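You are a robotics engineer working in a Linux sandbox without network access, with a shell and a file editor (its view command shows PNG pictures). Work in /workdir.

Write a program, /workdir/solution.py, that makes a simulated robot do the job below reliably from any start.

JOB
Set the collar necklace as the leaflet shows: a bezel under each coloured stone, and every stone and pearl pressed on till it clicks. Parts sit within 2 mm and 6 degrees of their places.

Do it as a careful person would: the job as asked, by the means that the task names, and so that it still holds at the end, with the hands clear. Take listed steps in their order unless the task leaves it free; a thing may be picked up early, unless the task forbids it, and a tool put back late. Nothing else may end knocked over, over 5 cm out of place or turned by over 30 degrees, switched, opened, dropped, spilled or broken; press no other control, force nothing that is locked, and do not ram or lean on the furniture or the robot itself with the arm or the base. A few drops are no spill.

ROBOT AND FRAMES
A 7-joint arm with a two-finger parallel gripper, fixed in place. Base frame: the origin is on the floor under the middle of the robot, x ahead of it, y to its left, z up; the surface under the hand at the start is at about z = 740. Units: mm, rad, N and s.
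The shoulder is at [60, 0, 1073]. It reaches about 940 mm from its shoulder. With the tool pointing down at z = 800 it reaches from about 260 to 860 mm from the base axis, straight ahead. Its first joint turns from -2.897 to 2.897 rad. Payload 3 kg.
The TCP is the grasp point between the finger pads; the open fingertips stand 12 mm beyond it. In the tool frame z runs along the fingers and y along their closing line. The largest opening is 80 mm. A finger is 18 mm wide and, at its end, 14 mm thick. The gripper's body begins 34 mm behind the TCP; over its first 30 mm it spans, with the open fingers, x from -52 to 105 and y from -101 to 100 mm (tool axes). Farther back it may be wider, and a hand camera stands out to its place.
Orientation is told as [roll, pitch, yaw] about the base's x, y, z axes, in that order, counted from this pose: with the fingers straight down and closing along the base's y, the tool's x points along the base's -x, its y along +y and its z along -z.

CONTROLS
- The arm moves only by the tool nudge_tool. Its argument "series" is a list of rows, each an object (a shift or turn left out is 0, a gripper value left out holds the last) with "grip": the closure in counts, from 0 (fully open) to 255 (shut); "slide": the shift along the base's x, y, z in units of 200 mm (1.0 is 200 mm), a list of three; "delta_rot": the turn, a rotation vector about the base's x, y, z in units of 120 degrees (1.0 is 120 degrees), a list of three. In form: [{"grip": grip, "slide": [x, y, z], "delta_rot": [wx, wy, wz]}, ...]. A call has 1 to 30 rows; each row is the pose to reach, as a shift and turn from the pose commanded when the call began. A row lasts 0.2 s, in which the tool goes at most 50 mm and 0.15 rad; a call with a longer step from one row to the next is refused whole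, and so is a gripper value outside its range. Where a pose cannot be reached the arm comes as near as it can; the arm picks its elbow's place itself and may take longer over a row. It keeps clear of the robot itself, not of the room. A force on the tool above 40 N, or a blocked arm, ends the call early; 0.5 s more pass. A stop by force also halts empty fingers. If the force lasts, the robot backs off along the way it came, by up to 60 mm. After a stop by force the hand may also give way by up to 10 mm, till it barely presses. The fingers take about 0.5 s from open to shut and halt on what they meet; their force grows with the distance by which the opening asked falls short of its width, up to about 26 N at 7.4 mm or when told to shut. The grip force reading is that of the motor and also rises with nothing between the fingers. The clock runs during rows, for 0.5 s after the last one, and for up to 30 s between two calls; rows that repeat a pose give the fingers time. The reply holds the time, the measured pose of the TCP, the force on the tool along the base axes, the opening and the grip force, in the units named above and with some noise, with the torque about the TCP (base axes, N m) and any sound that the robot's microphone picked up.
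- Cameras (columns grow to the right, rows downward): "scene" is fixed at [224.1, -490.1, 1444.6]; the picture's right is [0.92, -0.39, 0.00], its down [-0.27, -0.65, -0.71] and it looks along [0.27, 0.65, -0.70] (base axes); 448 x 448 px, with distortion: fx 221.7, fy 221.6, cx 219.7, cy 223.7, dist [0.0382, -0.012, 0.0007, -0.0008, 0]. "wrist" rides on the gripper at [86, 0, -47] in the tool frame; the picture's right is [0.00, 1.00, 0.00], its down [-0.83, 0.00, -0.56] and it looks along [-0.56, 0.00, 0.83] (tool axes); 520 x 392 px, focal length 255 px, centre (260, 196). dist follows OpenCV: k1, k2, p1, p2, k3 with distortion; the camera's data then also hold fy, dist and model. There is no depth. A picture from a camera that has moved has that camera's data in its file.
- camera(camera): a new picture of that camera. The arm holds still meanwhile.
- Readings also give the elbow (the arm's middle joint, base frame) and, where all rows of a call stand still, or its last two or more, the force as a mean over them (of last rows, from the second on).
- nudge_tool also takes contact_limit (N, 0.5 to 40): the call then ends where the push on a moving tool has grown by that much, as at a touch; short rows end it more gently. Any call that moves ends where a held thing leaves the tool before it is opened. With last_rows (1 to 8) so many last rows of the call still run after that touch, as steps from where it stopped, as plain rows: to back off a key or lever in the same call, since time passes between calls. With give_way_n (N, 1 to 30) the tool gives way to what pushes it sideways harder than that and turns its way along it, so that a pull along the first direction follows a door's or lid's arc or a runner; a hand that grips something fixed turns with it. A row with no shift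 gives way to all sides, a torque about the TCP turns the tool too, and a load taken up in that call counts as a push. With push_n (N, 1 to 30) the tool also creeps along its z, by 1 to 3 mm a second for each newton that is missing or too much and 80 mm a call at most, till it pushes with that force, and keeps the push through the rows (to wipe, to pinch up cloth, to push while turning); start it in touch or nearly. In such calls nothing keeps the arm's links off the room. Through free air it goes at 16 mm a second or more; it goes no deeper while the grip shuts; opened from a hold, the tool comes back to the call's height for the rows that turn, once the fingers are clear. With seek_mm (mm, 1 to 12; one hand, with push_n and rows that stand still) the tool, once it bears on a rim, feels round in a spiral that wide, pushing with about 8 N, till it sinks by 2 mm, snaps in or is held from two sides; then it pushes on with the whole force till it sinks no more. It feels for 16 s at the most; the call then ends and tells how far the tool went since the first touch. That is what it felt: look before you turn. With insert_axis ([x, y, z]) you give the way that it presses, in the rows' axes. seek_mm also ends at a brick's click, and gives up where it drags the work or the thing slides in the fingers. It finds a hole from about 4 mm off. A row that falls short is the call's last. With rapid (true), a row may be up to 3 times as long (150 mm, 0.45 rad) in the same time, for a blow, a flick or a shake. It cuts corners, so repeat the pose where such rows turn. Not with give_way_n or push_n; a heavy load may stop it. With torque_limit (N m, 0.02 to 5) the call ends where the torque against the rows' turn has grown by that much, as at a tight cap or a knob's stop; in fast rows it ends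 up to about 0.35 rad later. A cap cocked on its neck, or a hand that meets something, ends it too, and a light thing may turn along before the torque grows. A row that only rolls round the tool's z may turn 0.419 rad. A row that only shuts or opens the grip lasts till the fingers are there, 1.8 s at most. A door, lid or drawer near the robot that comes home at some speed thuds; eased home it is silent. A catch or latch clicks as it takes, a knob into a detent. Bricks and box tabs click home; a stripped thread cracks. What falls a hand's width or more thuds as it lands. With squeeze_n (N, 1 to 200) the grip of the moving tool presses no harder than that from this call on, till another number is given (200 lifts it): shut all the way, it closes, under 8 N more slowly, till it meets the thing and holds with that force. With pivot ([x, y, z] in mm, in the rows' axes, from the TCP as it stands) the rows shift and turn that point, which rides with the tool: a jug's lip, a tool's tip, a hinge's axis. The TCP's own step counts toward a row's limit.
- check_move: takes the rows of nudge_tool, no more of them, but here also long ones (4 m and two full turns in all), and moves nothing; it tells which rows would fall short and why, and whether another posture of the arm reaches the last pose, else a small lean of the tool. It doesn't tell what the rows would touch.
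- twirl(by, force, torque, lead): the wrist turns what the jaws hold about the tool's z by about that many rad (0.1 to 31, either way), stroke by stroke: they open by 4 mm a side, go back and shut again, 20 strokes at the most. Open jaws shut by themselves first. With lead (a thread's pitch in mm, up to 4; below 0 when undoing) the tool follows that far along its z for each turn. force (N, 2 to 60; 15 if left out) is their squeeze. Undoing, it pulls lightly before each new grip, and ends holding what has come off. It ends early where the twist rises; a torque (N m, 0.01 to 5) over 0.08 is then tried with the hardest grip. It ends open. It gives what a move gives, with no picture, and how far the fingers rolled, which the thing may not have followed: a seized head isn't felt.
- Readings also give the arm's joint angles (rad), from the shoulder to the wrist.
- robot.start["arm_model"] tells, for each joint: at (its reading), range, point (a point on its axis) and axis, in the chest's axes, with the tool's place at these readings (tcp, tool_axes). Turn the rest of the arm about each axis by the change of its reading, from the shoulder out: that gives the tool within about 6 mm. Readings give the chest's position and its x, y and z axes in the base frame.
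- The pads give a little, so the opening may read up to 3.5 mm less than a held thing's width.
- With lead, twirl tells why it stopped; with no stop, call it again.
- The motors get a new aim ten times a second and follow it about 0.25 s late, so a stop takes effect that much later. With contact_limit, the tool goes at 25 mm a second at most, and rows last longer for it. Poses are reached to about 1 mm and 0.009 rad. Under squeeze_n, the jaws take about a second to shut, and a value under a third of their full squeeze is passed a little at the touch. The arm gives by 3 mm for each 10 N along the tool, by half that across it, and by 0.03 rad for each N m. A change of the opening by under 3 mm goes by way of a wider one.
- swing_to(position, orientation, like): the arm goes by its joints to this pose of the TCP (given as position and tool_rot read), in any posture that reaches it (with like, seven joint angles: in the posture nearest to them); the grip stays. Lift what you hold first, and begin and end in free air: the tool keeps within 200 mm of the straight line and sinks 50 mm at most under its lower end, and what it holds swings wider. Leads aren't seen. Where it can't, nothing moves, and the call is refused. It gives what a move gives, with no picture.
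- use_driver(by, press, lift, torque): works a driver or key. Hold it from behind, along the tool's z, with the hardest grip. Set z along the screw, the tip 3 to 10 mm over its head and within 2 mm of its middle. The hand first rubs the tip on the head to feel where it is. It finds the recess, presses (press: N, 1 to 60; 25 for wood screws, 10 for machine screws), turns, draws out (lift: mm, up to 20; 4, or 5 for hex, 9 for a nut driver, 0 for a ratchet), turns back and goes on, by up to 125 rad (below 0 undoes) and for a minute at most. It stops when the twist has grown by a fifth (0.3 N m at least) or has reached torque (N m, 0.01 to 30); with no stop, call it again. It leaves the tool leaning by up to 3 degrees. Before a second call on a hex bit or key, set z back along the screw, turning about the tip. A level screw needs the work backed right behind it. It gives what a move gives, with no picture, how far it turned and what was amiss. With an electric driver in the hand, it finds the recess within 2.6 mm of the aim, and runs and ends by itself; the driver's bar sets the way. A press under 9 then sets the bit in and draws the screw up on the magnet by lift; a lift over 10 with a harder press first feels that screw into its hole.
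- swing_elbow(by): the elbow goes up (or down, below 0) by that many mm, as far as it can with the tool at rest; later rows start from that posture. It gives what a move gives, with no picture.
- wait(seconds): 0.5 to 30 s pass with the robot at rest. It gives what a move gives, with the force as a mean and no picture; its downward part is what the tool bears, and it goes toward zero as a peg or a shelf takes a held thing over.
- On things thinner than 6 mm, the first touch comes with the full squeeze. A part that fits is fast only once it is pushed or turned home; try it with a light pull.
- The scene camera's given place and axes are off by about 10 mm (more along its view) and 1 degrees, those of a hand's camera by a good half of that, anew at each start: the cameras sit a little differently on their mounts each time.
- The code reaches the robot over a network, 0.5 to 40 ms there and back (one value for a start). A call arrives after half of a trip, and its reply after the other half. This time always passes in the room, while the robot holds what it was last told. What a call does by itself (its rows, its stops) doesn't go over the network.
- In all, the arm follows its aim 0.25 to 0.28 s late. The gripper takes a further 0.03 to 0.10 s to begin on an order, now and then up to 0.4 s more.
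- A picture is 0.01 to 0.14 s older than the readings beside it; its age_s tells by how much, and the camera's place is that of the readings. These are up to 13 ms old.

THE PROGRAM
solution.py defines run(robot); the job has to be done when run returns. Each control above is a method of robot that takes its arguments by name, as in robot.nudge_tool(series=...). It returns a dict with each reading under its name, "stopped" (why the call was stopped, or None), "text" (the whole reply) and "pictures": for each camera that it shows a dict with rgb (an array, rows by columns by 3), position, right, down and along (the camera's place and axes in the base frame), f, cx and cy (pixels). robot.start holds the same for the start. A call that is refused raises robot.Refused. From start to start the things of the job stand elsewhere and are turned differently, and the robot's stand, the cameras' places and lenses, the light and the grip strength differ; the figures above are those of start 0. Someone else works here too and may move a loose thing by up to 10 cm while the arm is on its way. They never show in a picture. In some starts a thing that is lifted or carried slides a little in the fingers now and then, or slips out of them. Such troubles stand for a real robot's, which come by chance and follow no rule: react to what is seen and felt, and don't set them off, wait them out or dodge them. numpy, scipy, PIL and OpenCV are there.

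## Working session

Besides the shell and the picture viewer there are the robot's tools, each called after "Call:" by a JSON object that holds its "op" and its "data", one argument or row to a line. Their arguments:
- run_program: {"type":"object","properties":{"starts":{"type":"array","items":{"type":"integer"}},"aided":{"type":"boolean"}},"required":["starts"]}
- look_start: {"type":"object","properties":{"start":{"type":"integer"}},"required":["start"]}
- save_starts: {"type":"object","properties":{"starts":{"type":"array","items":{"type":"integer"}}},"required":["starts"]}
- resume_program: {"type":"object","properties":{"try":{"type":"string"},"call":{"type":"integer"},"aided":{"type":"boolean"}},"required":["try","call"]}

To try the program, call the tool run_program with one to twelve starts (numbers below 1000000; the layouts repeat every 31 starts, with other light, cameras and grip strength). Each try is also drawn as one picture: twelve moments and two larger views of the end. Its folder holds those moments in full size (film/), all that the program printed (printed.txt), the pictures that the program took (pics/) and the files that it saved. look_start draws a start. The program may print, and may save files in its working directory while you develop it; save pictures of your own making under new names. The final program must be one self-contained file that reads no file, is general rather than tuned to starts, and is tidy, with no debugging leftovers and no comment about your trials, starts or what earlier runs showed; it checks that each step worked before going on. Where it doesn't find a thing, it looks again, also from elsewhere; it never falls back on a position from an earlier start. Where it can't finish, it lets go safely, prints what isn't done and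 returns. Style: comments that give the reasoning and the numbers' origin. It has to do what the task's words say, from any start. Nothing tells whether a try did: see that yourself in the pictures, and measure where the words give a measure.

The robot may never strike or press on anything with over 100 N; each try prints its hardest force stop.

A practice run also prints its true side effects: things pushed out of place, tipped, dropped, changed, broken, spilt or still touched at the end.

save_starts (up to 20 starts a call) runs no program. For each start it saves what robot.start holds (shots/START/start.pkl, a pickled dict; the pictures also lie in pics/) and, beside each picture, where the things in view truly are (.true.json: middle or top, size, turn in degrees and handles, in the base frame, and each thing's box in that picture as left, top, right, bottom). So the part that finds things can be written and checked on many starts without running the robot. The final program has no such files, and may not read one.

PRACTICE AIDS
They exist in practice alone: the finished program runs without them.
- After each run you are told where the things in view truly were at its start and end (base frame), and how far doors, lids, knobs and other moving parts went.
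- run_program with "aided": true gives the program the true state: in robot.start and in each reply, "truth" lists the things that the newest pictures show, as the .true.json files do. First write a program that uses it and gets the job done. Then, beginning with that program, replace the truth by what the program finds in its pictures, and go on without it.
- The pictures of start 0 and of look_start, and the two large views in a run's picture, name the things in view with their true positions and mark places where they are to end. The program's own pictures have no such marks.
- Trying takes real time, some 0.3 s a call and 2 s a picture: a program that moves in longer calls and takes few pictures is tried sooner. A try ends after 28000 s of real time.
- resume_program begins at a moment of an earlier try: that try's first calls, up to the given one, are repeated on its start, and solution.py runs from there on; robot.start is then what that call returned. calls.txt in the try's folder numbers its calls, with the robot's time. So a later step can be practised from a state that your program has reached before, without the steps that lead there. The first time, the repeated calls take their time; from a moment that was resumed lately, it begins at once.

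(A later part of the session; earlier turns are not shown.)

```bash
cd /workdir && sed -n 860,1310p solution.py
```

```text
    @property
    def axes(self):
        return Rotation.from_euler("xyz", self.reading["tool_rot"]).as_matrix() @ tool_axes(0, 0)

    @property
    def opening(self):
        return self.reading["grip_width"]

    def measured(self, near_yaw):
        """The measured pose, with its yaw counted within half a turn of that one."""
        yaw, roll, pitch = Rotation.from_euler("xyz", self.reading["tool_rot"]).as_euler("ZXY")
        return Pose(self.position, near_yaw + wrap(yaw - near_yaw), -pitch, roll)

    def bearing(self, position):
        return np.arctan2(position[..., 1] - self.shoulder[1], position[..., 0] - self.shoulder[0])

    def stretch(self, position, axes):
        """From shoulder to wrist. By the arm model, the wrist is 207 mm up the tool and 88 mm across it,
        toward the shoulder."""
        z = axes[..., 2]
        line = position - 207 * z - self.shoulder
        along = (line * z).sum(-1)
        return np.hypot(along, np.linalg.norm(line - along[..., None] * z, axis=-1) - 88)

    def wrist_allows(self, position, yaw):
        """The last joint allows -2.08 to 3.65 rad from the bearing; a margin is left for the elbow."""
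        turn = yaw - self.bearing(position)
        return (turn > -1.85) & (turn < 3.4)

    def reaches(self, position, yaw, lean, stretch=EASY_STRETCH):
        length = self.stretch(position, tool_axes(yaw, lean))
        return (length < stretch) & (length > 215) & self.wrist_allows(position, yaw)

    def move(self, *goals, step=ROW_SHIFT, opening=None, rest=0, **options):
        """Sets the opening in a row of its own, goes straight through the goals and rests for so many
        rows; False if the robot stopped or fell short on the way."""
        poses = [self.aim]
        for goal in goals:
            poses += poses[-1].steps_to(goal, step)
        poses += [poses[-1]] * rest
        counts = self.counts if opening is None else int(np.clip(round(255 * (1 - opening / 80)), 0, 255))
        if counts == self.counts:
            del poses[0]
        self.counts = counts
        while poses:
            # A rotation vector wraps at half a turn, so a call turns by less.
            n = next((k for k, pose in enumerate(poses) if k == CALL_ROWS or abs(pose.yaw - self.aim.yaw) > 2.8),
                     len(poses))
            if not self.call(poses[:n], options):
                return False
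            poses = poses[n:]
        return True

    def call(self, poses, options):
        rows = [{"grip": self.counts,
                 "slide": ((pose.position - self.aim.position) / 200).tolist(),
                 "delta_rot": (Rotation.from_matrix(pose.axes @ self.aim.axes.T).as_rotvec() / (120 * DEG)).tolist()}
                for pose in poses]
        self.reading = self.robot.nudge_tool(series=rows, **options)
        self.clicks += "snap" in str(self.reading.get("heard"))
        stopped, error = self.reading["stopped"], self.position - poses[-1].position
        # A row that is out of reach ends the call too, and what was reached becomes the commanded pose.
        arrived = not stopped and "out of reach" not in self.reading["text"] and np.linalg.norm(error) < 20
        if arrived and "push_n" not in options:
            # The arm's own error comes and goes; what lasts is an error of the tracked pose.
            self.aim = poses[-1].shifted(np.clip(0.2 * error, -2, 2))
            return True
        way = [self.aim] + poses
        fine = [pose for a, b in zip(way, way[1:]) for pose in [a] + a.steps_to(b, 0.2)]
        nearest = min(fine, key=lambda pose: np.linalg.norm(pose.position - self.position)
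                      + 20 * np.linalg.norm(pose.axes - self.axes))
        self.aim = nearest if "on the row's line" in str(stopped) else self.measured(nearest.yaw)
        return arrived

    def is_twisted(self):
        """The elbow strays from move to move. With the third joint near a quarter turn the shoulder can flip
        over, and the first joint then soon meets its limit. The fifth joint tells the same of the wrist."""
        angles = self.reading["joint angles"]
        return abs(angles[2]) > 0.9 or abs(angles[4]) > 1.5

    def untwist(self, pose):
        """Swings to that pose, high over the bench, in the posture with the elbow up and the wrist straight.
        If the swing is refused, the arm can still work as it is, and a later one is tried."""
        turn = Rotation.from_matrix(pose.axes @ tool_axes(0, 0).T).as_euler("xyz")
        bearing = float(self.bearing(pose.position))
        try:
            self.reading = self.robot.swing_to(position=pose.position.tolist(), orientation=turn.tolist(),
                                               like=[bearing, 0, 0, 2.2, 0, 1.3, bearing - pose.yaw])
        except self.robot.Refused:
            return
        self.aim = self.measured(pose.yaw) if self.reading["stopped"] else pose

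    def trim(self, position, within):
        """Brings the TCP to the position, within (x, y, z) mm. The arm lands a few mm off its aim and keeps
        about two thirds of that error through a short move; its readings are true to 0.1 mm."""
        for _ in range(3):
            aim = Pose(position - 0.65 * (self.position - self.aim.position), self.aim.yaw, self.aim.lean)
            if np.linalg.norm((position - self.position) / within) < 1 or not self.move(aim, contact_limit=4):
                break

    def look(self):
        picture = self.robot.camera(camera="wrist")["pictures"]["wrist"]
        return View(picture, self.mount, (self.position, self.axes, self.opening))


def hand_is_clear(room, positions, axes, opening, reach=0.0):
    """For each pose: do the hand, the fingers and a part that reaches so far past the fingertips
    pass over the map, with 12 mm to spare sideways for the corners that the arm cuts?"""
    fingers = np.vstack(both_fingers(FINGER, opening) + [[[x, 0, TIP + reach] for x in (-14, 0, 14)]])
    return room.clearance(positions, axes, np.vstack([HAND_BODY, fingers]), 12) > 7


def plan_route(arm, room, goal, opening, reach=0.0):
    """Waypoints to the goal, or None. The lowest way that is clear comes first, so that a part that
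    slips has little height to fall; then ways that are higher or drawn back toward the shoulder, which
    leads away from the leaflet, the wall and the end of the arm's reach."""
    def drawn_back(pose, z, back):
        return pose.at_height(max(z, pose.position[2])).shifted(-back * heading(arm.bearing(pose.position)))

    def clear(way):
        poses = [pose for a, b in zip(way, way[1:]) for pose in a.steps_to(b, 12)]
        positions, axes = np.array([p.position for p in poses]), np.array([p.axes for p in poses])
        # Straight up from the start and straight down to the goal is the caller's to check.
        upright = [np.linalg.norm((positions - end.position)[:, :2], axis=1) < 0.5 for end in (way[0], way[-1])]
        alike = [np.abs(axes - end.axes).max((1, 2)) < 1e-6 for end in (way[0], way[-1])]
        exempt = (upright[0] & alike[0]) | (upright[1] & alike[1])
        stretch = arm.stretch(positions, axes)
        reached = (stretch < FULL_STRETCH - 1) & (stretch > 200)
        return (exempt | reached & hand_is_clear(room, positions, axes, opening, reach)).all()

    start, bench = arm.aim, room.collar.origin[2]
    for back_start, back_goal in ((0, 0), (60, 0), (0, 60), (60, 60), (130, 130), (220, 220)):
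        for height in (0, 45, 55, 65, 75, 95, 130, 180, 280):
            z = bench + height
            way = [start, drawn_back(start, z, 0), drawn_back(start, z, back_start),
                   drawn_back(goal, z, back_goal), drawn_back(goal, z, 0), goal]
            way = [start] + [b for a, b in zip(way, way[1:])
                             if np.abs(b.position - a.position).max() > 0.01 or np.abs(b.axes - a.axes).max() > 1e-6]
            if len(way) == 1 or clear(way):
                return way[1:]
    return None


def viewpoints(arm, room, target, half, distance, slant, yaws, yaw_weight):
    """Poses that see the target and `half` mm round it about as asked, toward one of the yaws, and are
    reached and clear; the nearest to the wish first."""
    options = grid(np.arange(-120, 181, 15), np.arange(-20, 31, 10), np.arange(-5, 65, 5), [1, 1.25, 1.6])
    yaw, leans, slants = room.collar.yaw + options[:, 0] * DEG, options[:, 1] * DEG, options[:, 2] * DEG
    axes = tool_axes(yaw, leans)
    eyes = target - distance * options[:, 3:] * tool_axes(yaw, slants)[..., 2]
    positions = eyes - axes @ CAMERA_AT
    # The picture ends 37 degrees above the camera's axis, and the fingers begin 17 degrees below it.
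    off_axis = slants - leans - CAMERA_SLANT
    good = np.flatnonzero(arm.reaches(positions, yaw, leans) & (off_axis > -25 * DEG) & (off_axis < 13 * DEG))
    good = good[hand_is_clear(room, positions[good] - 8 * UP, axes[good], 80)]
    cut_off = np.maximum(np.arctan2(half, distance * options[:, 3]) - off_axis - 37 * DEG, 0)
    off_wish = np.abs(slants - slant) + yaw_weight * np.abs(wrap(yaw[:, None] - yaws)).min(1) + options[:, 3]
    effort = 0.5 * np.abs(leans) + 0.05 * np.abs(yaw - arm.aim.yaw)
    cost = off_wish + effort + 3 * cut_off + 2 * ~room.in_sight(eyes, target + 4 * UP)
    return [Pose(positions[k], yaw[k], leans[k]) for k in good[np.argsort(cost[good])][:12]]


# ---------------------------------------------------------------------------------------------
# Grips
# ---------------------------------------------------------------------------------------------

# With the fingertips on the bench, the gripper's body touches it just beyond the first lean and the
# camera just beyond the second.
LEAN_BACK, LEAN_FORWARD = -44 * DEG, 21 * DEG
# A part that is held within this of the tool's axis can go straight on to its stud.
TRUE_ENOUGH = 8 * DEG
# Where the cosine between its axis and the closing line is above this, the pads meet a part's ends.
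BY_ENDS = 0.97
# Each finger opens by this much to let go: more than the arm strays as it rises, and room is short on the collar.
RELEASE_GAP = 3.0
# The gaps between a part and the two pads on the way down, and their cost. With one gap wide the hand stays
# 20 mm farther from what is in its way, and that finger pushes the part to the middle as it shuts.
USUAL_GAPS = (4, 4, 0), (2.2, 2.2, 10)
LAST_GAPS = (2.2, 2.2, 0), (1.5, 1.5, 10), (3, 43, 20), (43, 3, 20)


class Hold:
    """A part in the hand: its centre and its axis in the tool's axes, and its width between the pads."""

    def __init__(self, kind, offset, axis, width):
        self.kind, self.shape, self.offset, self.axis, self.width = kind, KINDS[kind][0], offset, axis, width
        self.upright_lean = np.arctan2(-axis[0], -axis[2])
        self.past_tips = offset[2] + self.shape.extent(axis[2]) - TIP
        grip_error = self.past_tips - self.shape.grip
        self.is_true = (-axis[2] > np.cos(TRUE_ENOUGH) and abs(axis[1]) < 0.09 and abs(offset[0]) < 5
                        and -1.5 < grip_error < self.shape.shoulder - self.shape.grip - 3)

    def position_for(self, foot, axes):
        """Where the TCP is when the part's lowest point is at the height of foot and its centre over it."""
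        return foot + self.shape.extent(-(axes @ self.axis)[..., 2:]) * UP - axes @ self.offset


def swept_fingers(width, opening):
    """Points about 3 mm apart on the fingers' ends and sides, from the part's width out to the opening."""
    points = []
    for z in (TIP, 8, 4, 0, -6, -14, -24, -34):
        wide, thick = (np.interp(-z, -FINGER[::4, 2], FINGER[3::4, k]) for k in (0, 1))
        layer = spread((-wide, wide, 7), ((width - opening) / 2, thick, 7), [z])
        points.append(layer if z == TIP else layer[(np.abs(layer[:, 0]) == wide) | (layer[:, 1] == thick)])
    return np.vstack(both_fingers(np.vstack(points), opening))


def room_to_work(room, positions, axes, width, opening):
    """For each pose: how far it must be raised to clear the map, and a cost for how tight it then is."""
    fingers = swept_fingers(width, opening)
    gaps = [room.clearance(positions, axes, fingers, margin) for margin in (1, 3, 6)]
    body = [room.clearance(positions, axes, HAND_BODY, margin) for margin in (3, 12)]
    lift = np.maximum(np.maximum(1.0 - gaps[0], 2.5 - body[0]), 0)
    return lift, 14 * (gaps[1] + lift < 0.5) + 4 * (gaps[2] + lift < 0.5) + 8 * (body[1] + lift < 2)


def bite_on(part, positions, axes):
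    """For each pose: how many mm of the part's wall are on the pad that has less of it."""
    closing = axes[0, :, 1]
    sides = part.shape.radius * unit(closing - (closing @ part.axis) * part.axis)
    if abs(closing @ part.axis) > BY_ENDS:
        sides = 0 * sides
    line = part.centre + np.outer(np.linspace(0, part.shape.shoulder, 12) - part.shape.height / 2, part.axis)
    bites = []
    for wall in (line - sides, line + sides):
        x, _, z = np.moveaxis((wall - positions[:, None]) @ axes, -1, 0)
        bites.append((np.clip((TIP - z) / 2, 0, 1) * np.clip((9 - np.abs(x)) / 2, 0, 1)).mean(1))
    return np.minimum(*bites) * part.shape.shoulder


def plan_grasp(arm, room, part, failed_yaws, step=15, gaps=USUAL_GAPS):
    """The best (pose, opening, width) to take the part, or None. Best is to hold it along its axis.
    Next best is a hold from which it can be set down as nearly upright as may be. Costs are in
    degrees of tilt left over, or what is worth as much. step is that of the search in degrees."""
    shape, lying = part.shape, abs(part.axis[2]) < 0.6
    yaws = arm.aim.yaw + np.arange(-240, 241, step) * DEG
    if abs(part.axis[2]) < 0.995:
        yaws = np.r_[yaws, np.arctan2(part.axis[1], part.axis[0]) + np.arange(-4, 6) * np.pi / 2]
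    plans = []
    for yaw in yaws[arm.wrist_allows(part.centre, yaws)]:
        # Level pads can take a part by its wall or, when it lies on its side, by its ends.
        skew = abs(part.axis @ heading(yaw + np.pi / 2))
        by_ends, askew = skew > BY_ENDS, skew > (0.17 if lying else 0.5)
        along = np.arctan2(-part.axis @ heading(yaw), part.axis[2])
        leans = np.r_[np.arange(LEAN_BACK, LEAN_FORWARD + 12 * DEG, 0.54 * step * DEG), 0, np.clip(along, -0.6, 0.6)]
        leans, across = grid(leans, [-6, -3, 0, 3, 6]).T
        axes, to_upright = tool_axes(yaw, leans), wrap(leans - along)
        aligned = np.abs(to_upright) < TRUE_ENOUGH
        depth = np.where(aligned, TIP + shape.grip - shape.height / 2, TIP - 6)
        centred = part.centre - axes[..., 0] * across[:, None] - axes[..., 2] * depth[:, None]
        width = shape.extent(skew) + shape.extent(-skew)
        for left, right, price in gaps:
            positions, opening = centred + axes[..., 1] * (left - right) / 2, width + left + right
            lift, tight = room_to_work(room, positions, axes, width, opening)
            raised = positions + lift[:, None] * UP
            bite = bite_on(part, raised, axes)
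            left_over = np.maximum(np.maximum(to_upright - LEAN_FORWARD, LEAN_BACK - to_upright), 0) / DEG
            tilt = 150 if by_ends else 250 if askew else left_over + 60 * skew + 0.2 * np.abs(to_upright) / DEG
            regrasp = 25 * ~(aligned & (skew < 0.09) & (lift < 1.5) & (np.abs(across) < 5))
            risk = (price + tight + 3 * np.maximum(5.5 - bite, 0) + 1.5 * np.abs(across)
                    + 3 * np.maximum(arm.stretch(raised, axes) - EASY_STRETCH, 0)
                    + sum(40 * (abs(np.sin(yaw - failed)) < 0.35) for failed in failed_yaws))
            effort = 0.1 * np.abs(leans) / DEG + 3 * abs(yaw - arm.aim.yaw) + 2 * abs(yaw - room.collar.yaw)
            cost = tilt + regrasp + risk + effort
            for k in np.flatnonzero((bite > 1.8) & arm.reaches(raised, yaw, leans, FULL_STRETCH - 2)):
                plans.append((cost[k], raised[k], yaw, leans[k], opening, width))
    if not plans:
        return None
    _, position, yaw, lean, opening, width = min(plans, key=lambda plan: plan[0])
    return Pose(position, yaw, lean), opening, width


def plan_release(arm, room, hold, foot, leans, drop):
    """The best (cost, pose) to let the held part go at foot, from no more than drop mm over it, or None."""
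    yaws, leans = grid(arm.aim.yaw + np.arange(-240, 241, 10) * DEG, leans).T
    axes = tool_axes(yaws, leans)
    positions = hold.position_for(foot, axes)
    lift, tight = room_to_work(room, positions, axes, hold.width, hold.width + 2 * RELEASE_GAP)
    positions += lift[:, None] * UP
    cost = (np.abs(wrap(leans - hold.upright_lean)) / DEG + 6 * lift + tight
            + 3 * np.abs(yaws - arm.aim.yaw) + 2 * np.abs(yaws - room.collar.yaw))
    good = np.flatnonzero((lift <= drop) & arm.reaches(positions, yaws, leans))
    if not len(good):
        return None
    k = good[cost[good].argmin()]
    return cost[k], Pose(positions[k], yaws[k], leans[k])


def free_spots(arm, room, near):
    """Level places beside the block, well inside the bench and the arm's reach, the nearest first."""
    sideways = np.arange(190, 451, 15)
    spots = room.collar.to_base(grid(np.arange(FRONT_EDGE + 90, 40, 15), np.r_[-sideways, sideways], [0]))
    spots[:, 2] = room.under(spots)
    around = spots[:, None] + 18 * cone(UP, 90, 12)
    level = np.maximum(room.under(around, 14).max(1), spots[:, 2]) == room.under(around, -14).min(1)
    reached = arm.reaches(spots + 14 * UP, arm.bearing(spots), 0, 670) & (np.hypot(*spots[:, :2].T) > 380)
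    spots = spots[level & reached]
    return spots[np.argsort(np.linalg.norm(spots - near, axis=1))]


def plan_set_down(arm, room, hold, away):
    """(pose, foot) to stand the held part on a free spot at least `away` mm from here, as upright as the
    hand can lean, or None."""
    # The part keeps the fingertips off the bench, so the hand may lean a little farther than when empty.
    utmost = np.clip(hold.upright_lean, LEAN_BACK - 4 * DEG, LEAN_FORWARD + 8 * DEG)
    leans = utmost * np.array([1, 0.9, 0.75, 0.55, 0.3])
    plans, tried = [], []
    for spot in free_spots(arm, room, arm.position):
        way = np.linalg.norm(spot - arm.position) / 40
        if any(way + 12 > cost for cost, _, _ in plans):
            break
        if way * 40 >= away and all(np.linalg.norm(spot - other) > 35 for other in tried):
            tried.append(spot)
            plan = plan_release(arm, room, hold, spot, leans, 6)
            plans += [(plan[0] + way, plan[1], spot)] if plan else []
    return min(plans, key=lambda plan: plan[0])[1:] if plans else None


def plan_drag(arm, room, part, failed_yaws):
    """(pose, shift) for the shut fingertips to rest on a part that can't be grasped where it lies, and to
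    draw it 30 mm to where it can; or None."""
    yaws, leans, across, along = grid(arm.aim.yaw + np.arange(-240, 241, 15) * DEG, np.arange(-40, 21, 20) * DEG,
                                      [-5, 0, 5], [-11, 0, 11]).T
    axes = tool_axes(yaws, leans)
    # An upright hand can touch with any point of its fingertips, a leaning one only with their lower edge.
    touch = np.column_stack([np.where(leans == 0, across, 9 * np.sign(leans)), along, np.full_like(along, TIP)])
    positions = part.centre + part.shape.extent(part.axis[2]) * UP - (axes @ touch[..., None])[..., 0]
    plain_cost = (20 * np.abs(leans) + np.hypot(across, along) / 2 + 3 * np.abs(yaws - arm.aim.yaw)
                  + sum(30 * (np.abs(yaws - failed) < 0.3) for failed in failed_yaws))
    good = np.flatnonzero(arm.reaches(positions, yaws, leans, FULL_STRETCH - 2)
                          & (room_to_work(room, positions, axes, 0, 0)[0] == 0))
    good, plans = good[np.argsort(plain_cost[good])[:100]], []
    for shift in 30 * cone(UP, 90, 24) if len(good) else ():
        lift, tight = np.max([room_to_work(room, positions[good] + shift * t, axes[good], 0, 0) for t in (0.5, 1)], 0)
        # The part should meet nothing on its way, and not fall off the block.
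        path = room.under(part.foot + shift * np.linspace(0.3, 1, 6)[:, None], 5) - part.foot[2]
        cost = np.where(lift == 0, plain_cost[good] + tight + 40 * (path.max() > 3) + 30 * (path.min() < -7), np.inf)
        plans.append((cost.min(), good[cost.argmin()], shift))
    for cost, k, shift in sorted(plans, key=lambda plan: plan[0]):
        if cost < np.inf and plan_grasp(arm, room, Part(part.kind, part.foot + shift, part.axis), []):
            return Pose(positions[k], yaws[k], leans[k]), shift
    return None


# ---------------------------------------------------------------------------------------------
# Keeping track of the workplace
# ---------------------------------------------------------------------------------------------

# The leaflet's steps in their order, as (kind, stud). Studs 0 to 6 are the outer row, 7 to 10 the inner.
STEPS = [(kind, stud) for kind, studs in (
    ("large gold bezel", [3]), ("gold bezel", [1, 5]), ("silver bezel", [0, 2, 4, 6]),
    ("red stone", [3]), ("teal stone", [2, 4]), ("orange stone", [1, 5]), ("purple stone", [0, 6]),
    ("pearl", [7, 8, 9, 10])) for stud in studs]
# A stone or pearl that has clicked stands 3 mm over the plate.
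SNAP_SEAT = PLATE_TOP + 3
# An outline scores 0.2 or more where its part is, and under 0 where it is not.
SHOWS = 0.12
# At this height the fingertips pass over the leaflet, the tallest thing on the bench.
SAFE_Z = BENCH_Z + 300
# Views of the studs as (turn, distance, slant, lean). Turning and leaning the hand between them
# tells an error of the camera's mount from a shift of the collar.
STUD_VIEWS = [(0, 230, 15, -20), (-60, 200, 15, -20), (-60, 190, 42, 10),
              (0, 175, 35, 0), (60, 190, 42, 10), (60, 200, 15, -20)]
# From 240 mm above these places (u, v) nearly all of the bench is seen twice.
SURVEY = [(-160, 220), (-160, 400), (-20, 400), (-20, 220), (80, 0),
          (-20, -220), (-20, -400), (-160, -400), (-160, -220)]


class Trouble(Exception):
    """A step went otherwise than planned. near are the places where a part may now lie unseen."""

    def __init__(self, message, *near):
        super().__init__(message)
        self.near = near


class NoGrasp(Trouble):
    def __init__(self, part):
        super().__init__("the fingers can't take it where it lies")
        self.part = part


class CollarMoved(Trouble):
    def __init__(self):
        super().__init__("the collar is not where it was")


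class Workplace:
    """Where everything is, with the looking that keeps it up to date and the moves that keep clear of it."""

    def __init__(self, arm):
        self.arm = arm
        self.collar = self.bench = self.hold = None
        self.loose, self.done = [], []
        self.surveys = 0

    def seat(self, kind, stud):
        height = PLATE_TOP if KINDS[kind][0].is_bezel else SNAP_SEAT
        return Part(kind, self.collar.to_base([*STUDS[stud, :2], height]))

    def of_kind(self, kind):
        return [part for part in self.loose if part.kind == kind]

    def wanted(self, kind):
        return sum(step[0] == kind and step not in self.done for step in STEPS)

    def is_likely(self, part):
        """False for a faint find where enough clearer ones of its kind are known."""
        clearer = sum(other.score > part.score for other in self.of_kind(part.kind))
        return part.score > 0.5 or clearer < self.wanted(part.kind)

    def ground(self):
        """The map of all that a loose part may rest on."""
        return self.bench.with_parts(self.seat(*step) for step in self.done)

    def others(self, part):
        return [other for other in self.loose if other is not part and self.is_likely(other)]

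    def room(self, without=None):
        """The map of all that the hand must keep clear of."""
        return self.ground().with_parts(self.others(without))

    def landmarks(self, studs):
        """What shows uppermost on each of these studs, for fit_collar."""
        marks = []
        for stud in studs:
            parts = [self.seat(*step) for step in self.done if step[1] == stud][-1:]
            marks += [(part.shape, self.collar.to_local(part.centre)) for part in parts]
            bare = [FLANGE, POST] if not parts else [POST] if parts[0].shape.is_bezel else []
            marks += [(shape, [*STUDS[stud, :2], height + shape.height / 2]) for shape, height in bare]
        return marks

    def move(self, *goals, **options):
        start, arrived = self.arm.position, self.arm.move(*goals, **options)
        # The opening reads up to 3.5 mm less than what is held.
        if self.hold and self.arm.opening < self.hold.width - 5:
            self.hold = None
            # The loss is told only when the fingers have shut, up to 200 mm farther on.
            back = start - self.arm.position
            earlier = [self.arm.position + 170 * unit(back)] if np.linalg.norm(back) > 90 else []
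            raise Trouble("the part slipped out of the fingers", self.arm.position, *earlier)
        return arrived

    def travel(self, *goals, **options):
        """A move through free air, where any stop is trouble."""
        if not self.move(*goals, **options) and self.arm.reading["stopped"]:
            raise Trouble(self.arm.reading["stopped"])

    def go(self, pose, room, opening=None, rest=0):
        """False if there is no clear way or the arm falls short."""
```

```bash
cd /workdir && sed -n 1310,1776p solution.py
```

```text
        """False if there is no clear way or the arm falls short."""
        reach = max(self.hold.past_tips, 0) if self.hold else 0
        route = plan_route(self.arm, room, pose, opening or self.arm.opening, reach)
        if route is not None:
            self.travel(*route, opening=opening, rest=rest)
        return route is not None and np.linalg.norm(self.arm.position - pose.position) < 12

    def look_from(self, *goals):
        """A picture may be 0.14 s older than the pose that comes with it, so the arm first comes to rest."""
        self.travel(*goals, opening=80, rest=2)
        return self.arm.look()

    def see(self, target, distance, slant, yaws=None, half=0):
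        """A list with a view of the target, taken toward one of the yaws if they are given; or an empty one."""
        room = self.room()
        wish = ([self.collar.yaw], 0.1) if yaws is None else (yaws, 1.0)
        for pose in viewpoints(self.arm, room, target, half, distance, slant * DEG, *wish):
            if self.go(pose, room, 80, rest=2):
                return [self.arm.look()]
        return []

    def rise_over(self, guess):
        """Goes high over that guess at the collar, by a way that needs no map, and untwists the arm there."""
        middle = guess.to_base([-60, 0, PLATE_TOP])
        pose = camera_pose(middle, 390, 20 * DEG, self.arm.bearing(middle), -15 * DEG)
        # Between 330 and 520 mm from the base the hand is clear of the robot and of the shelf on the wall.
        out = np.hypot(*pose.position[:2])
        position = np.r_[pose.position[:2] * np.clip(out, 330, 520) / out, max(pose.position[2], SAFE_Z)]
        pose = Pose(position, pose.yaw, pose.lean)
        self.travel(self.arm.aim.at_height(max(self.arm.aim.position[2], SAFE_Z)))
        self.travel(pose)
        if self.arm.position[2] > SAFE_Z - 20:
            self.arm.untwist(pose)

    def mind_posture(self):
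        if self.arm.is_twisted():
            self.rise_over(self.collar)

    def overlook(self, guess):
        self.rise_over(guess)
        return self.look_from()

    def stud_view(self, turn, distance, slant, lean):
        return self.look_from(camera_pose(self.collar.to_base([-70, 0, STUD_MIDDLE]), distance, slant * DEG,
                                          self.collar.yaw + turn * DEG, lean * DEG))

    def find_collar(self):
        """Goes over the likeliest guess, and then the next, till the studs show; returns that view."""
        guesses = [match_collar(View(picture)) for picture in self.arm.robot.start["pictures"].values()]
        guesses += [(0.3, Frame(*(560 * heading(bearing))[:2], BENCH_Z, bearing)) for bearing in (-0.8, 0, 0.8)]
        for _ in range(10):
            guesses.sort(key=lambda guess: guess[0])
            score, guess = guesses.pop()
            view = self.overlook(guess)
            closer, guess = match_collar(view)
            if guess:
                # A shadow across the collar turns the guess, so the search spans two studs to either side.
                gold, self.collar = match_studs(view, guess, 45)
                # The studs score about 0.2, anything else under 0.05.
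                if gold > 0.08:
                    return view
            guesses.append((min(closer, score - 0.2), guess or guesses[-1][1]))
        raise Trouble("the collar was not found")

    def calibrate(self):
        """Finds the collar and the camera's mount from the bare studs; returns the views taken."""
        arm = self.arm
        arm.mount = np.zeros(6)
        view = self.find_collar()
        sightings = [(view, find_studs(view, self.collar, 4))]
        for place in STUD_VIEWS:
            arm.mount, self.collar, _ = adjust(sightings, self.collar, arm.mount)
            view = self.stud_view(*place)
            sightings.append((view, find_studs(view, match_studs(view, self.collar, 6)[1], 4)))
        arm.mount, self.collar, _ = adjust(sightings, self.collar, arm.mount)
        sightings = [(view, find_studs(view, self.collar, 3)) for view, _ in sightings[1:]]
        arm.mount, self.collar, error = adjust(sightings, self.collar, arm.mount)
        # The outer row alone would fit just as well when turned by one stud.
        seen = [stud for _, found in sightings for stud in found]
        if error > 1 or len(seen) < 30 or len(set(seen)) < len(STUDS) - 1:
            raise Trouble("the views of the studs don't agree")
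        return [view for view, _ in sightings]

    def find_collar_again(self):
        """Follows a collar that may have been moved, with whatever is on it by now; returns the views taken."""
        view, marks = self.overlook(self.collar), self.landmarks(range(len(STUDS)))
        guesses = [self.collar] + [Frame(*guess.origin[:2], self.collar.origin[2], guess.yaw)
                                   for guess in match_collar(view)[1:] if guess]
        _, self.collar = max((fit_collar(view, guess, marks, 14, 1, np.arange(-7, 8) * DEG) for guess in guesses),
                             key=lambda fit: fit[0])
        views = [self.stud_view(*STUD_VIEWS[k]) for k in (0, 3)]
        for view in views:
            _, self.collar = fit_collar(view, self.collar, marks, 3, 0.2, np.arange(-6, 7) * DEG / 4)
        return views

    def survey(self, views):
        """Finds the leaflet, the boards and the loose parts. views are of the collar, from its front.
        A later survey looks from other sides, and on the block too."""
        collar, turn = self.collar, (0, 30, -30)[self.surveys % 3] * DEG
        views = views + [self.look_from(Pose(collar.to_base([-40, 0, 250]), collar.yaw, 12 * DEG))]
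        leaflet, _ = find_leaflet(views, collar)
        self.bench = fixed_things(collar, [], leaflet)
        sides = {-1: [], 0: [], 1: []}
        for u, v in SURVEY:
            sides[np.sign(v)] += self.see(collar.to_base([u, v, 0]), 240, 0, [collar.yaw + turn])
        self.bench = fixed_things(collar, [find_board(sides[k], collar, k)[0] for k in (-1, 1) if sides[k]], leaflet)
        self.loose = []
        whole_bench = collar.to_base(grid(np.arange(-192, 200, 32), np.arange(-592, 593, 32), [0]))
        self.scan(sum(sides.values(), views), whole_bench, on_block=self.surveys > 0)
        self.surveys += 1

    def on_block(self, part):
        return part.foot[2] - self.collar.origin[2] > BOARD_TOP + 8

    def is_loose(self, part, view):
        """False for a find that is only a part already set: at its place, or in line with it from the camera.
        A stone or pearl can lie on a set bezel, and so can another bezel that shows clearly beside its middle."""
        for seat in (self.seat(*step) for step in self.done):
            apart = min(np.linalg.norm(np.cross(seat.centre - part.centre, line))
                        for line in (UP, unit(part.centre - view.eye)))
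            can_overlap = seat.shape.is_bezel and (not part.shape.is_bezel or part.score > 0.5 and apart > 5)
            if apart < seat.shape.radius + 3 and not can_overlap:
                return False
        return True

    def scan(self, views, middles, on_block=False):
        """Brings what is known of the tiles round these middles up to date with the views."""
        ground = self.ground()

        def views_on(part):
            return views_of(views, ground, part.centre, 12) if on_block or not self.on_block(part) else []

        def is_stale(old):
            """Found anew, or in view and no longer showing."""
            near = [view for view in views_on(old) if not old.is_edge_on(view.eye)]
            # A place from the survey may be 2.4 mm out.
            is_gone = near and max(old.shows_in(view, 2.4) for view in near) < SHOWS
            return is_gone or any(new.covers(old.centre) for new in found)

        tiles = tiles_at(ground, middles, (PLATE_TOP + BEZEL.height if on_block else BOARD_TOP) + 3)
        found = [part for part in find_parts(views, ground, tiles)
                 if any(self.is_loose(part, view) for view in views_on(part)[:1])]
        for part in found:
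            part.recall_gold(self.loose)
        self.loose = distinct(found + [part for part in self.loose if not is_stale(part)])

    def inspect(self, point, distance, slant, half, on_block, yaws=None):
        """Looks at the square round the point afresh; returns the views."""
        views = self.see(point, distance, slant, yaws, half)
        self.scan(views, point + square(half, 32) @ self.collar.axes.T, on_block)
        return views


# ---------------------------------------------------------------------------------------------
# The job
# ---------------------------------------------------------------------------------------------

# From this far over a part the open fingers clear the block, and the camera sees the part past them.
HOVER = 48.0
# Standing up a part that lies on its head takes up to five of a step's tries.
TRIES = 16


class Job(Workplace):
    def __init__(self, arm):
        super().__init__(arm)
        self.failures, self.doubted = [], set()

    def failed_yaws(self, part):
        """The hand's yaw at each failed try at that place; nan where it didn't come to a grasp."""
        return [yaw for centre, yaw in self.failures if part.covers(centre)]

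    def search(self, kind):
        """For a kind that is missing: a slanting look at the finds of which there are too many, since one
        may have been misjudged, and then a look at the whole bench."""
        surplus = [part for part in self.loose if len(self.of_kind(part.kind)) > self.wanted(part.kind)]
        for part in sorted(surplus, key=lambda part: part.score)[:5]:
            self.inspect(part.centre, 150, 35, 32, self.on_block(part))
            if self.of_kind(kind):
                return
        self.survey(self.find_collar_again())

    def choose(self, kind):
        """A sure and near part of that kind. But first whatever has fallen on the block, as it may be in the way."""
        parts = [part for part in self.others(None)
                 if self.on_block(part) and part.score > 0.3 and len(self.failed_yaws(part)) < 6]
        if not parts and not self.of_kind(kind):
            self.search(kind)
        parts = parts or self.of_kind(kind)
        if not parts:
            raise Trouble("none was found")
        return min(parts, key=lambda part: np.linalg.norm(part.centre - self.arm.position) / 1000
                   - 3 * min(part.score, 0.5) + len(self.failed_yaws(part)))

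    def locate(self, chosen):
        """(part, close views of it), if it is still where it was seen."""
        slant, yaws = 12, None
        if chosen.shape.is_bezel and abs(chosen.axis[2]) < 0.75:
            # It leans steeply on something, and is best seen from the side that it faces.
            slant, yaws = 40, [np.arctan2(-chosen.axis[1], -chosen.axis[0]) + np.pi * (chosen.axis[2] < 0)]
        views = self.inspect(chosen.centre, 150, slant, 48, self.on_block(chosen), yaws)
        for part in self.of_kind(chosen.kind):
            if views and np.linalg.norm(part.centre - chosen.centre) < 20:
                return part, views
        self.failures.append((chosen.centre, np.nan))
        raise Trouble(f"the {chosen.kind} is not where it was seen", chosen.centre)

    def study(self, part, views):
        """The part as fitted to the views. The last of them must still show it."""
        self.loose.remove(part)
        ground = self.ground()
        views = [view for view in views if views_of([view], ground, part.centre, 8)]
        views = ([view for view in views if not part.is_edge_on(view.eye)] or views)[-3:]
        seen = identify(views, part.centre, 4, ground) if views else None
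        if not seen or seen.shows_in(views[-1]) < SHOWS or not self.is_loose(seen, views[-1]):
            self.failures.append((part.centre, np.nan))
            raise Trouble("it is no longer there", part.centre)
        seen.recall_gold([part])
        self.loose.append(seen)
        if seen.kind != part.kind:
            raise Trouble(f"from close by it is a {seen.kind}")
        return seen

    def plan_for(self, part):
        """(pose, opening, width) of a grasp. In a tight place the search is finer."""
        arm, room, failed = self.arm, self.room(part), self.failed_yaws(part)
        plan = plan_grasp(arm, room, part, failed) or plan_grasp(arm, room, part, failed, step=4, gaps=LAST_GAPS)
        if not plan:
            self.failures.append((part.centre, np.nan))
            raise NoGrasp(part)
        return plan

    def hover(self, part):
        """A list with the view from over the planned grasp, or from elsewhere if the block hides the part."""
        if self.go(self.plan_for(part)[0].shifted(HOVER * UP), self.room(part), 80, rest=2):
            views = views_of([self.arm.look()], self.ground(), part.centre, 8)
            if views:
                return views
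        return self.see(part.centre, 140, 40)

    def pick(self, part, views):
        arm = self.arm
        views = views + self.hover(part)
        part = self.study(part, views)
        if part.tilt > 50 * DEG and not part.shape.is_bezel:
            # Only a look along its axis tells the socket's end from the dome's.
            along = np.arctan2(part.axis[1], part.axis[0])
            part = self.study(part, views + self.see(part.centre, 130, 55, [along, along + np.pi]))
        pose, opening, width = self.plan_for(part)
        over = pose.shifted((part.shape.height + 4) * UP)
        self.failures.append((part.centre, pose.yaw))
        if not self.go(over, self.room(), opening):
            raise Trouble("the arm doesn't get there")
        arm.trim(over.position, (0.6, 0.6, 2))
        if self.move(pose, step=4, contact_limit=4):
            arm.trim(pose.position, (1.5, 1.5, 0.9))
        # A touch at the very end is only the ground, which the fingertips were to pass by 1 mm.
        if arm.reading["stopped"] and arm.position[2] > pose.position[2] + 1.5:
            raise Trouble("the fingers met something on the way down", part.centre)
        self.move(opening=0, rest=1)
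        self.loose.remove(part)
        if not width - 4 < arm.opening < width + 2:
            shut = arm.opening
            self.move(opening=opening)
            raise Trouble(f"the fingers shut to {shut:.0f} mm, not {width:.0f}", part.centre)
        self.failures.pop()
        # The pads bring the part to the middle between them.
        offset = (part.centre - arm.position) @ arm.axes * [1, 0, 1]
        self.hold = Hold(part.kind, offset, part.axis @ arm.axes, width)

    def let_go(self):
        opening, self.hold = self.hold.width + RELEASE_GAP * 2, None
        self.move(opening=opening)
        self.travel(self.arm.aim.shifted(HOVER * UP), rest=2)

    def set_down(self, away=0.0):
        """Stands the held part on a free spot, to be taken up again later or with a better grip."""
        kind, room = self.hold.kind, self.room()
        for _ in range(2):
            plan = plan_set_down(self.arm, room, self.hold, away)
            # The slow way down begins above the tallest part.
            if not plan or not self.go(plan[0].shifted(21 * UP), room):
                raise Trouble("there is no way to set it down")
            pose, foot = plan
            self.move(pose, step=3, contact_limit=3)
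            # A touch that comes early by nearly a bezel's height is on a part that isn't in the map.
            if self.arm.position[2] < pose.position[2] + 5.5:
                break
            room.add_disc(foot, 30, BLOCK_TOP)
        self.loose.append(Part(kind, foot, score=1.0))
        self.let_go()

    def make_room(self, part):
        """Takes away the loose neighbour that is in the fingers' way, or else draws the part out of its corner."""
        arm, others = self.arm, self.others(part)
        if others and plan_grasp(arm, self.ground(), part, [], step=4):
            neighbour = min(others, key=lambda other: np.linalg.norm(other.centre - part.centre))
            self.pick(neighbour, self.see(neighbour.centre, 150, 12))
            self.set_down(away=150)
            return
        plan = plan_drag(arm, self.room(part), part, self.failed_yaws(part))
        if not plan or not self.go(plan[0].shifted(10 * UP), self.room(), opening=0):
            raise Trouble("the hand can't get at it")
        pose, shift = plan
        self.failures.append((part.centre, pose.yaw))
        arm.trim(pose.position + 10 * UP, (0.6, 0.6, 2))
        self.move(pose.shifted(-4 * UP), step=2.5, contact_limit=3)
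        # Aimed 1.5 mm too deep, the arm bears on the part with about 5 N, and sinks no farther if it escapes.
        bearing = arm.aim.shifted(-1.5 * UP)
        self.move(bearing, bearing.shifted(shift), step=4, contact_limit=12)
        self.travel(arm.aim.shifted(HOVER * UP))
        self.inspect(part.centre + shift, 200, 12, 80, on_block=True)

    def check_over(self, stud):
        """One picture from over the stud tells just where the collar is, and that the bezel is still on.
        The hand's shadow may be all that is wrong, so a doubt that a good look has settled is not raised again."""
        view = self.arm.look()
        near = np.flatnonzero(np.linalg.norm(STUDS - STUDS[stud], axis=1) < 70)
        score, collar = fit_collar(view, self.collar, self.landmarks(near), 4, 0.2, [0])
        if score >= SHOWS:
            self.collar = collar
        elif stud not in self.doubted:
            self.doubted.add(stud)
            raise CollarMoved()
        for step in [step for step in self.done if step[1] == stud and step not in self.doubted]:
            if self.seat(*step).shows_in(view, 1.5) < SHOWS:
                self.doubted.add(step)
                self.done.remove(step)
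                raise Trouble("the bezel doesn't show on its stud", self.arm.position)

    def press(self, seat):
        """Lowers the held part on to its stud; True if a bezel is down on the plate or another part has clicked."""
        arm, clicks = self.arm, self.arm.clicks
        home = Pose(self.hold.position_for(seat.foot, arm.axes), arm.aim.yaw, arm.aim.lean)

        def is_home():
            # On top of the post a bezel would be 8.5 mm high. On the flange it is 2, and settles when let go.
            # A click from 10 mm up would be that of another part, lying under this one.
            height = arm.position[2] - home.position[2]
            return height < 5.5 if seat.shape.is_bezel else arm.clicks > clicks and height < 10

        over = home.shifted((self.collar.origin[2] + STUD_TOP + 2.5 - seat.foot[2]) * UP)
        if not self.move(over, step=5, contact_limit=4):
            # The part has slid down in the fingers, and meets the stud early.
            over = over.at_height(arm.position[2] + 3)
        arm.trim(over.position, (0.35, 0.35, 1.5))
        # The snap takes about 3 N. The arm gives by 3 mm for 10 N, so it is aimed that much too deep.
        # A bezel needs no force, and meets the hard plate at half the speed.
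        deeper, step = (1, 1.25) if seat.shape.is_bezel else (3, 2.5)
        self.move(home.shifted(0.4 * (arm.aim.position - over.position) - deeper * UP), step=step, contact_limit=9)
        if not is_home():
            self.move(rest=3, push_n=10, seek_mm=3, insert_axis=[0, 0, -1])
        return is_home()

    def lies_flat(self, seat, views):
        seen = refined(seat, views, (0.6, 3), (0.25, 1.5))
        return seen.score > 0.2 and np.linalg.norm(seen.centre - seat.centre) < 2 and seen.tilt < 8 * DEG

    def set_on(self, stud):
        step, room = (self.hold.kind, stud), self.room()
        place = self.seat(*step).foot
        plan = plan_release(self.arm, room, self.hold, place, [self.hold.upright_lean], 1.0)
        if not plan:
            raise Trouble("this grip leaves no room at the stud", place)
        for _ in range(2):
            # From here the camera sees the stud under the part.
            if not self.go(plan[1].shifted(28 * UP), room, rest=2):
                raise Trouble("the arm doesn't get to the stud")
            self.check_over(stud)
            if self.press(self.seat(*step)):
                break
        else:
            raise Trouble("it doesn't go on", place)
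        seat = self.seat(*step)
        self.done.append(step)
        self.let_go()
        # A click is proof enough. A bezel is only laid on, so it is looked at, twice if in doubt.
        if seat.shape.is_bezel:
            views = [self.arm.look()]
            if not self.lies_flat(seat, views) and not self.lies_flat(seat, views + self.see(seat.centre, 150, 12)):
                self.done.remove(step)
                raise Trouble("it doesn't lie flat on the plate", seat.centre)

    def attempt(self, kind, stud):
        self.mind_posture()
        try:
            self.pick(*self.locate(self.choose(kind)))
        except NoGrasp as trouble:
            print(f"{kind} for stud {stud}: {trouble}")
            self.make_room(trouble.part)
            return
        if self.hold.kind == kind and self.hold.is_true:
            self.set_on(stud)
            self.failures = []
        else:
            self.set_down()

    def recover(self, trouble, afresh=False):
        """Gets the hand clear and empty, and looks for what may have moved, or at everything afresh."""
        self.move(self.arm.aim.at_height(max(self.arm.position[2], self.collar.origin[2] + 75)))
        self.mind_posture()
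        if self.hold:
            self.set_down()
        if afresh or isinstance(trouble, CollarMoved):
            self.survey(self.find_collar_again())
            return
        for place in trouble.near:
            # Someone may have moved a part by 100 mm, and what falls may roll as far.
            self.inspect(np.r_[place[:2], self.collar.origin[2]], 250, 12, 112, on_block=True)

    def next_step(self, tries):
        """The first step still to do. A stone waits for its bezel, which couldn't go on after it."""
        for k, step in enumerate(STEPS):
            under = [other for other in STEPS[:k] if other[1] == step[1]]
            if step not in self.done and tries[step] < TRIES and all(other in self.done for other in under):
                return step

    def get_ready(self):
        for _ in range(3):
            try:
                views = self.calibrate()
                self.survey([views[0], views[3]])
                return
            except Trouble as trouble:
                print(f"Looking again: {trouble}")
        raise Trouble("the workplace could not be made out")

    def work(self):
        self.get_ready()
        tries, trouble = dict.fromkeys(STEPS, 0), None
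        while step := self.next_step(tries):
            tries[step] += 1
            try:
                if trouble:
                    self.recover(trouble, afresh=tries[step] % 5 == 0)
                trouble = None
                self.attempt(*step)
            except (Trouble, self.arm.robot.Refused) as error:
                print(f"{step[0]} for stud {step[1]}: {error}")
                trouble = error if isinstance(error, Trouble) else Trouble("refused")
        if trouble:
            self.recover(trouble)

    def finish(self):
        """Says what isn't done, leaves the hand empty and clear, and checks the work in a last look."""
        for kind, stud in (step for step in STEPS if step not in self.done):
            print(f"Not done: {kind} on stud {stud}.")
        print(f"{len(self.done)} of {len(STEPS)} parts are set.")
        if self.hold:
            self.move(self.arm.aim.at_height(self.collar.origin[2]), step=4, contact_limit=3)
            self.let_go()
        views = self.find_collar_again() if self.done else []
        self.move(self.arm.aim.at_height(max(self.arm.position[2], SAFE_Z)))
        uppermost = {stud: self.seat(kind, stud) for kind, stud in self.done}
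        for stud, seat in uppermost.items():
            if max(seat.shows_in(view, 1.5) - seat.colour_error([view]) for view in views) < SHOWS:
                print(f"The last look doesn't confirm the {seat.kind} on stud {stud}.")


def run(robot):
    job = Job(Arm(robot))
    for phase in (job.work, job.finish):
        # Whatever ends the work, the hand must still be left empty and clear.
        try:
            phase()
        except Exception as error:
            print(f"Can't go on: {error!r}")
```

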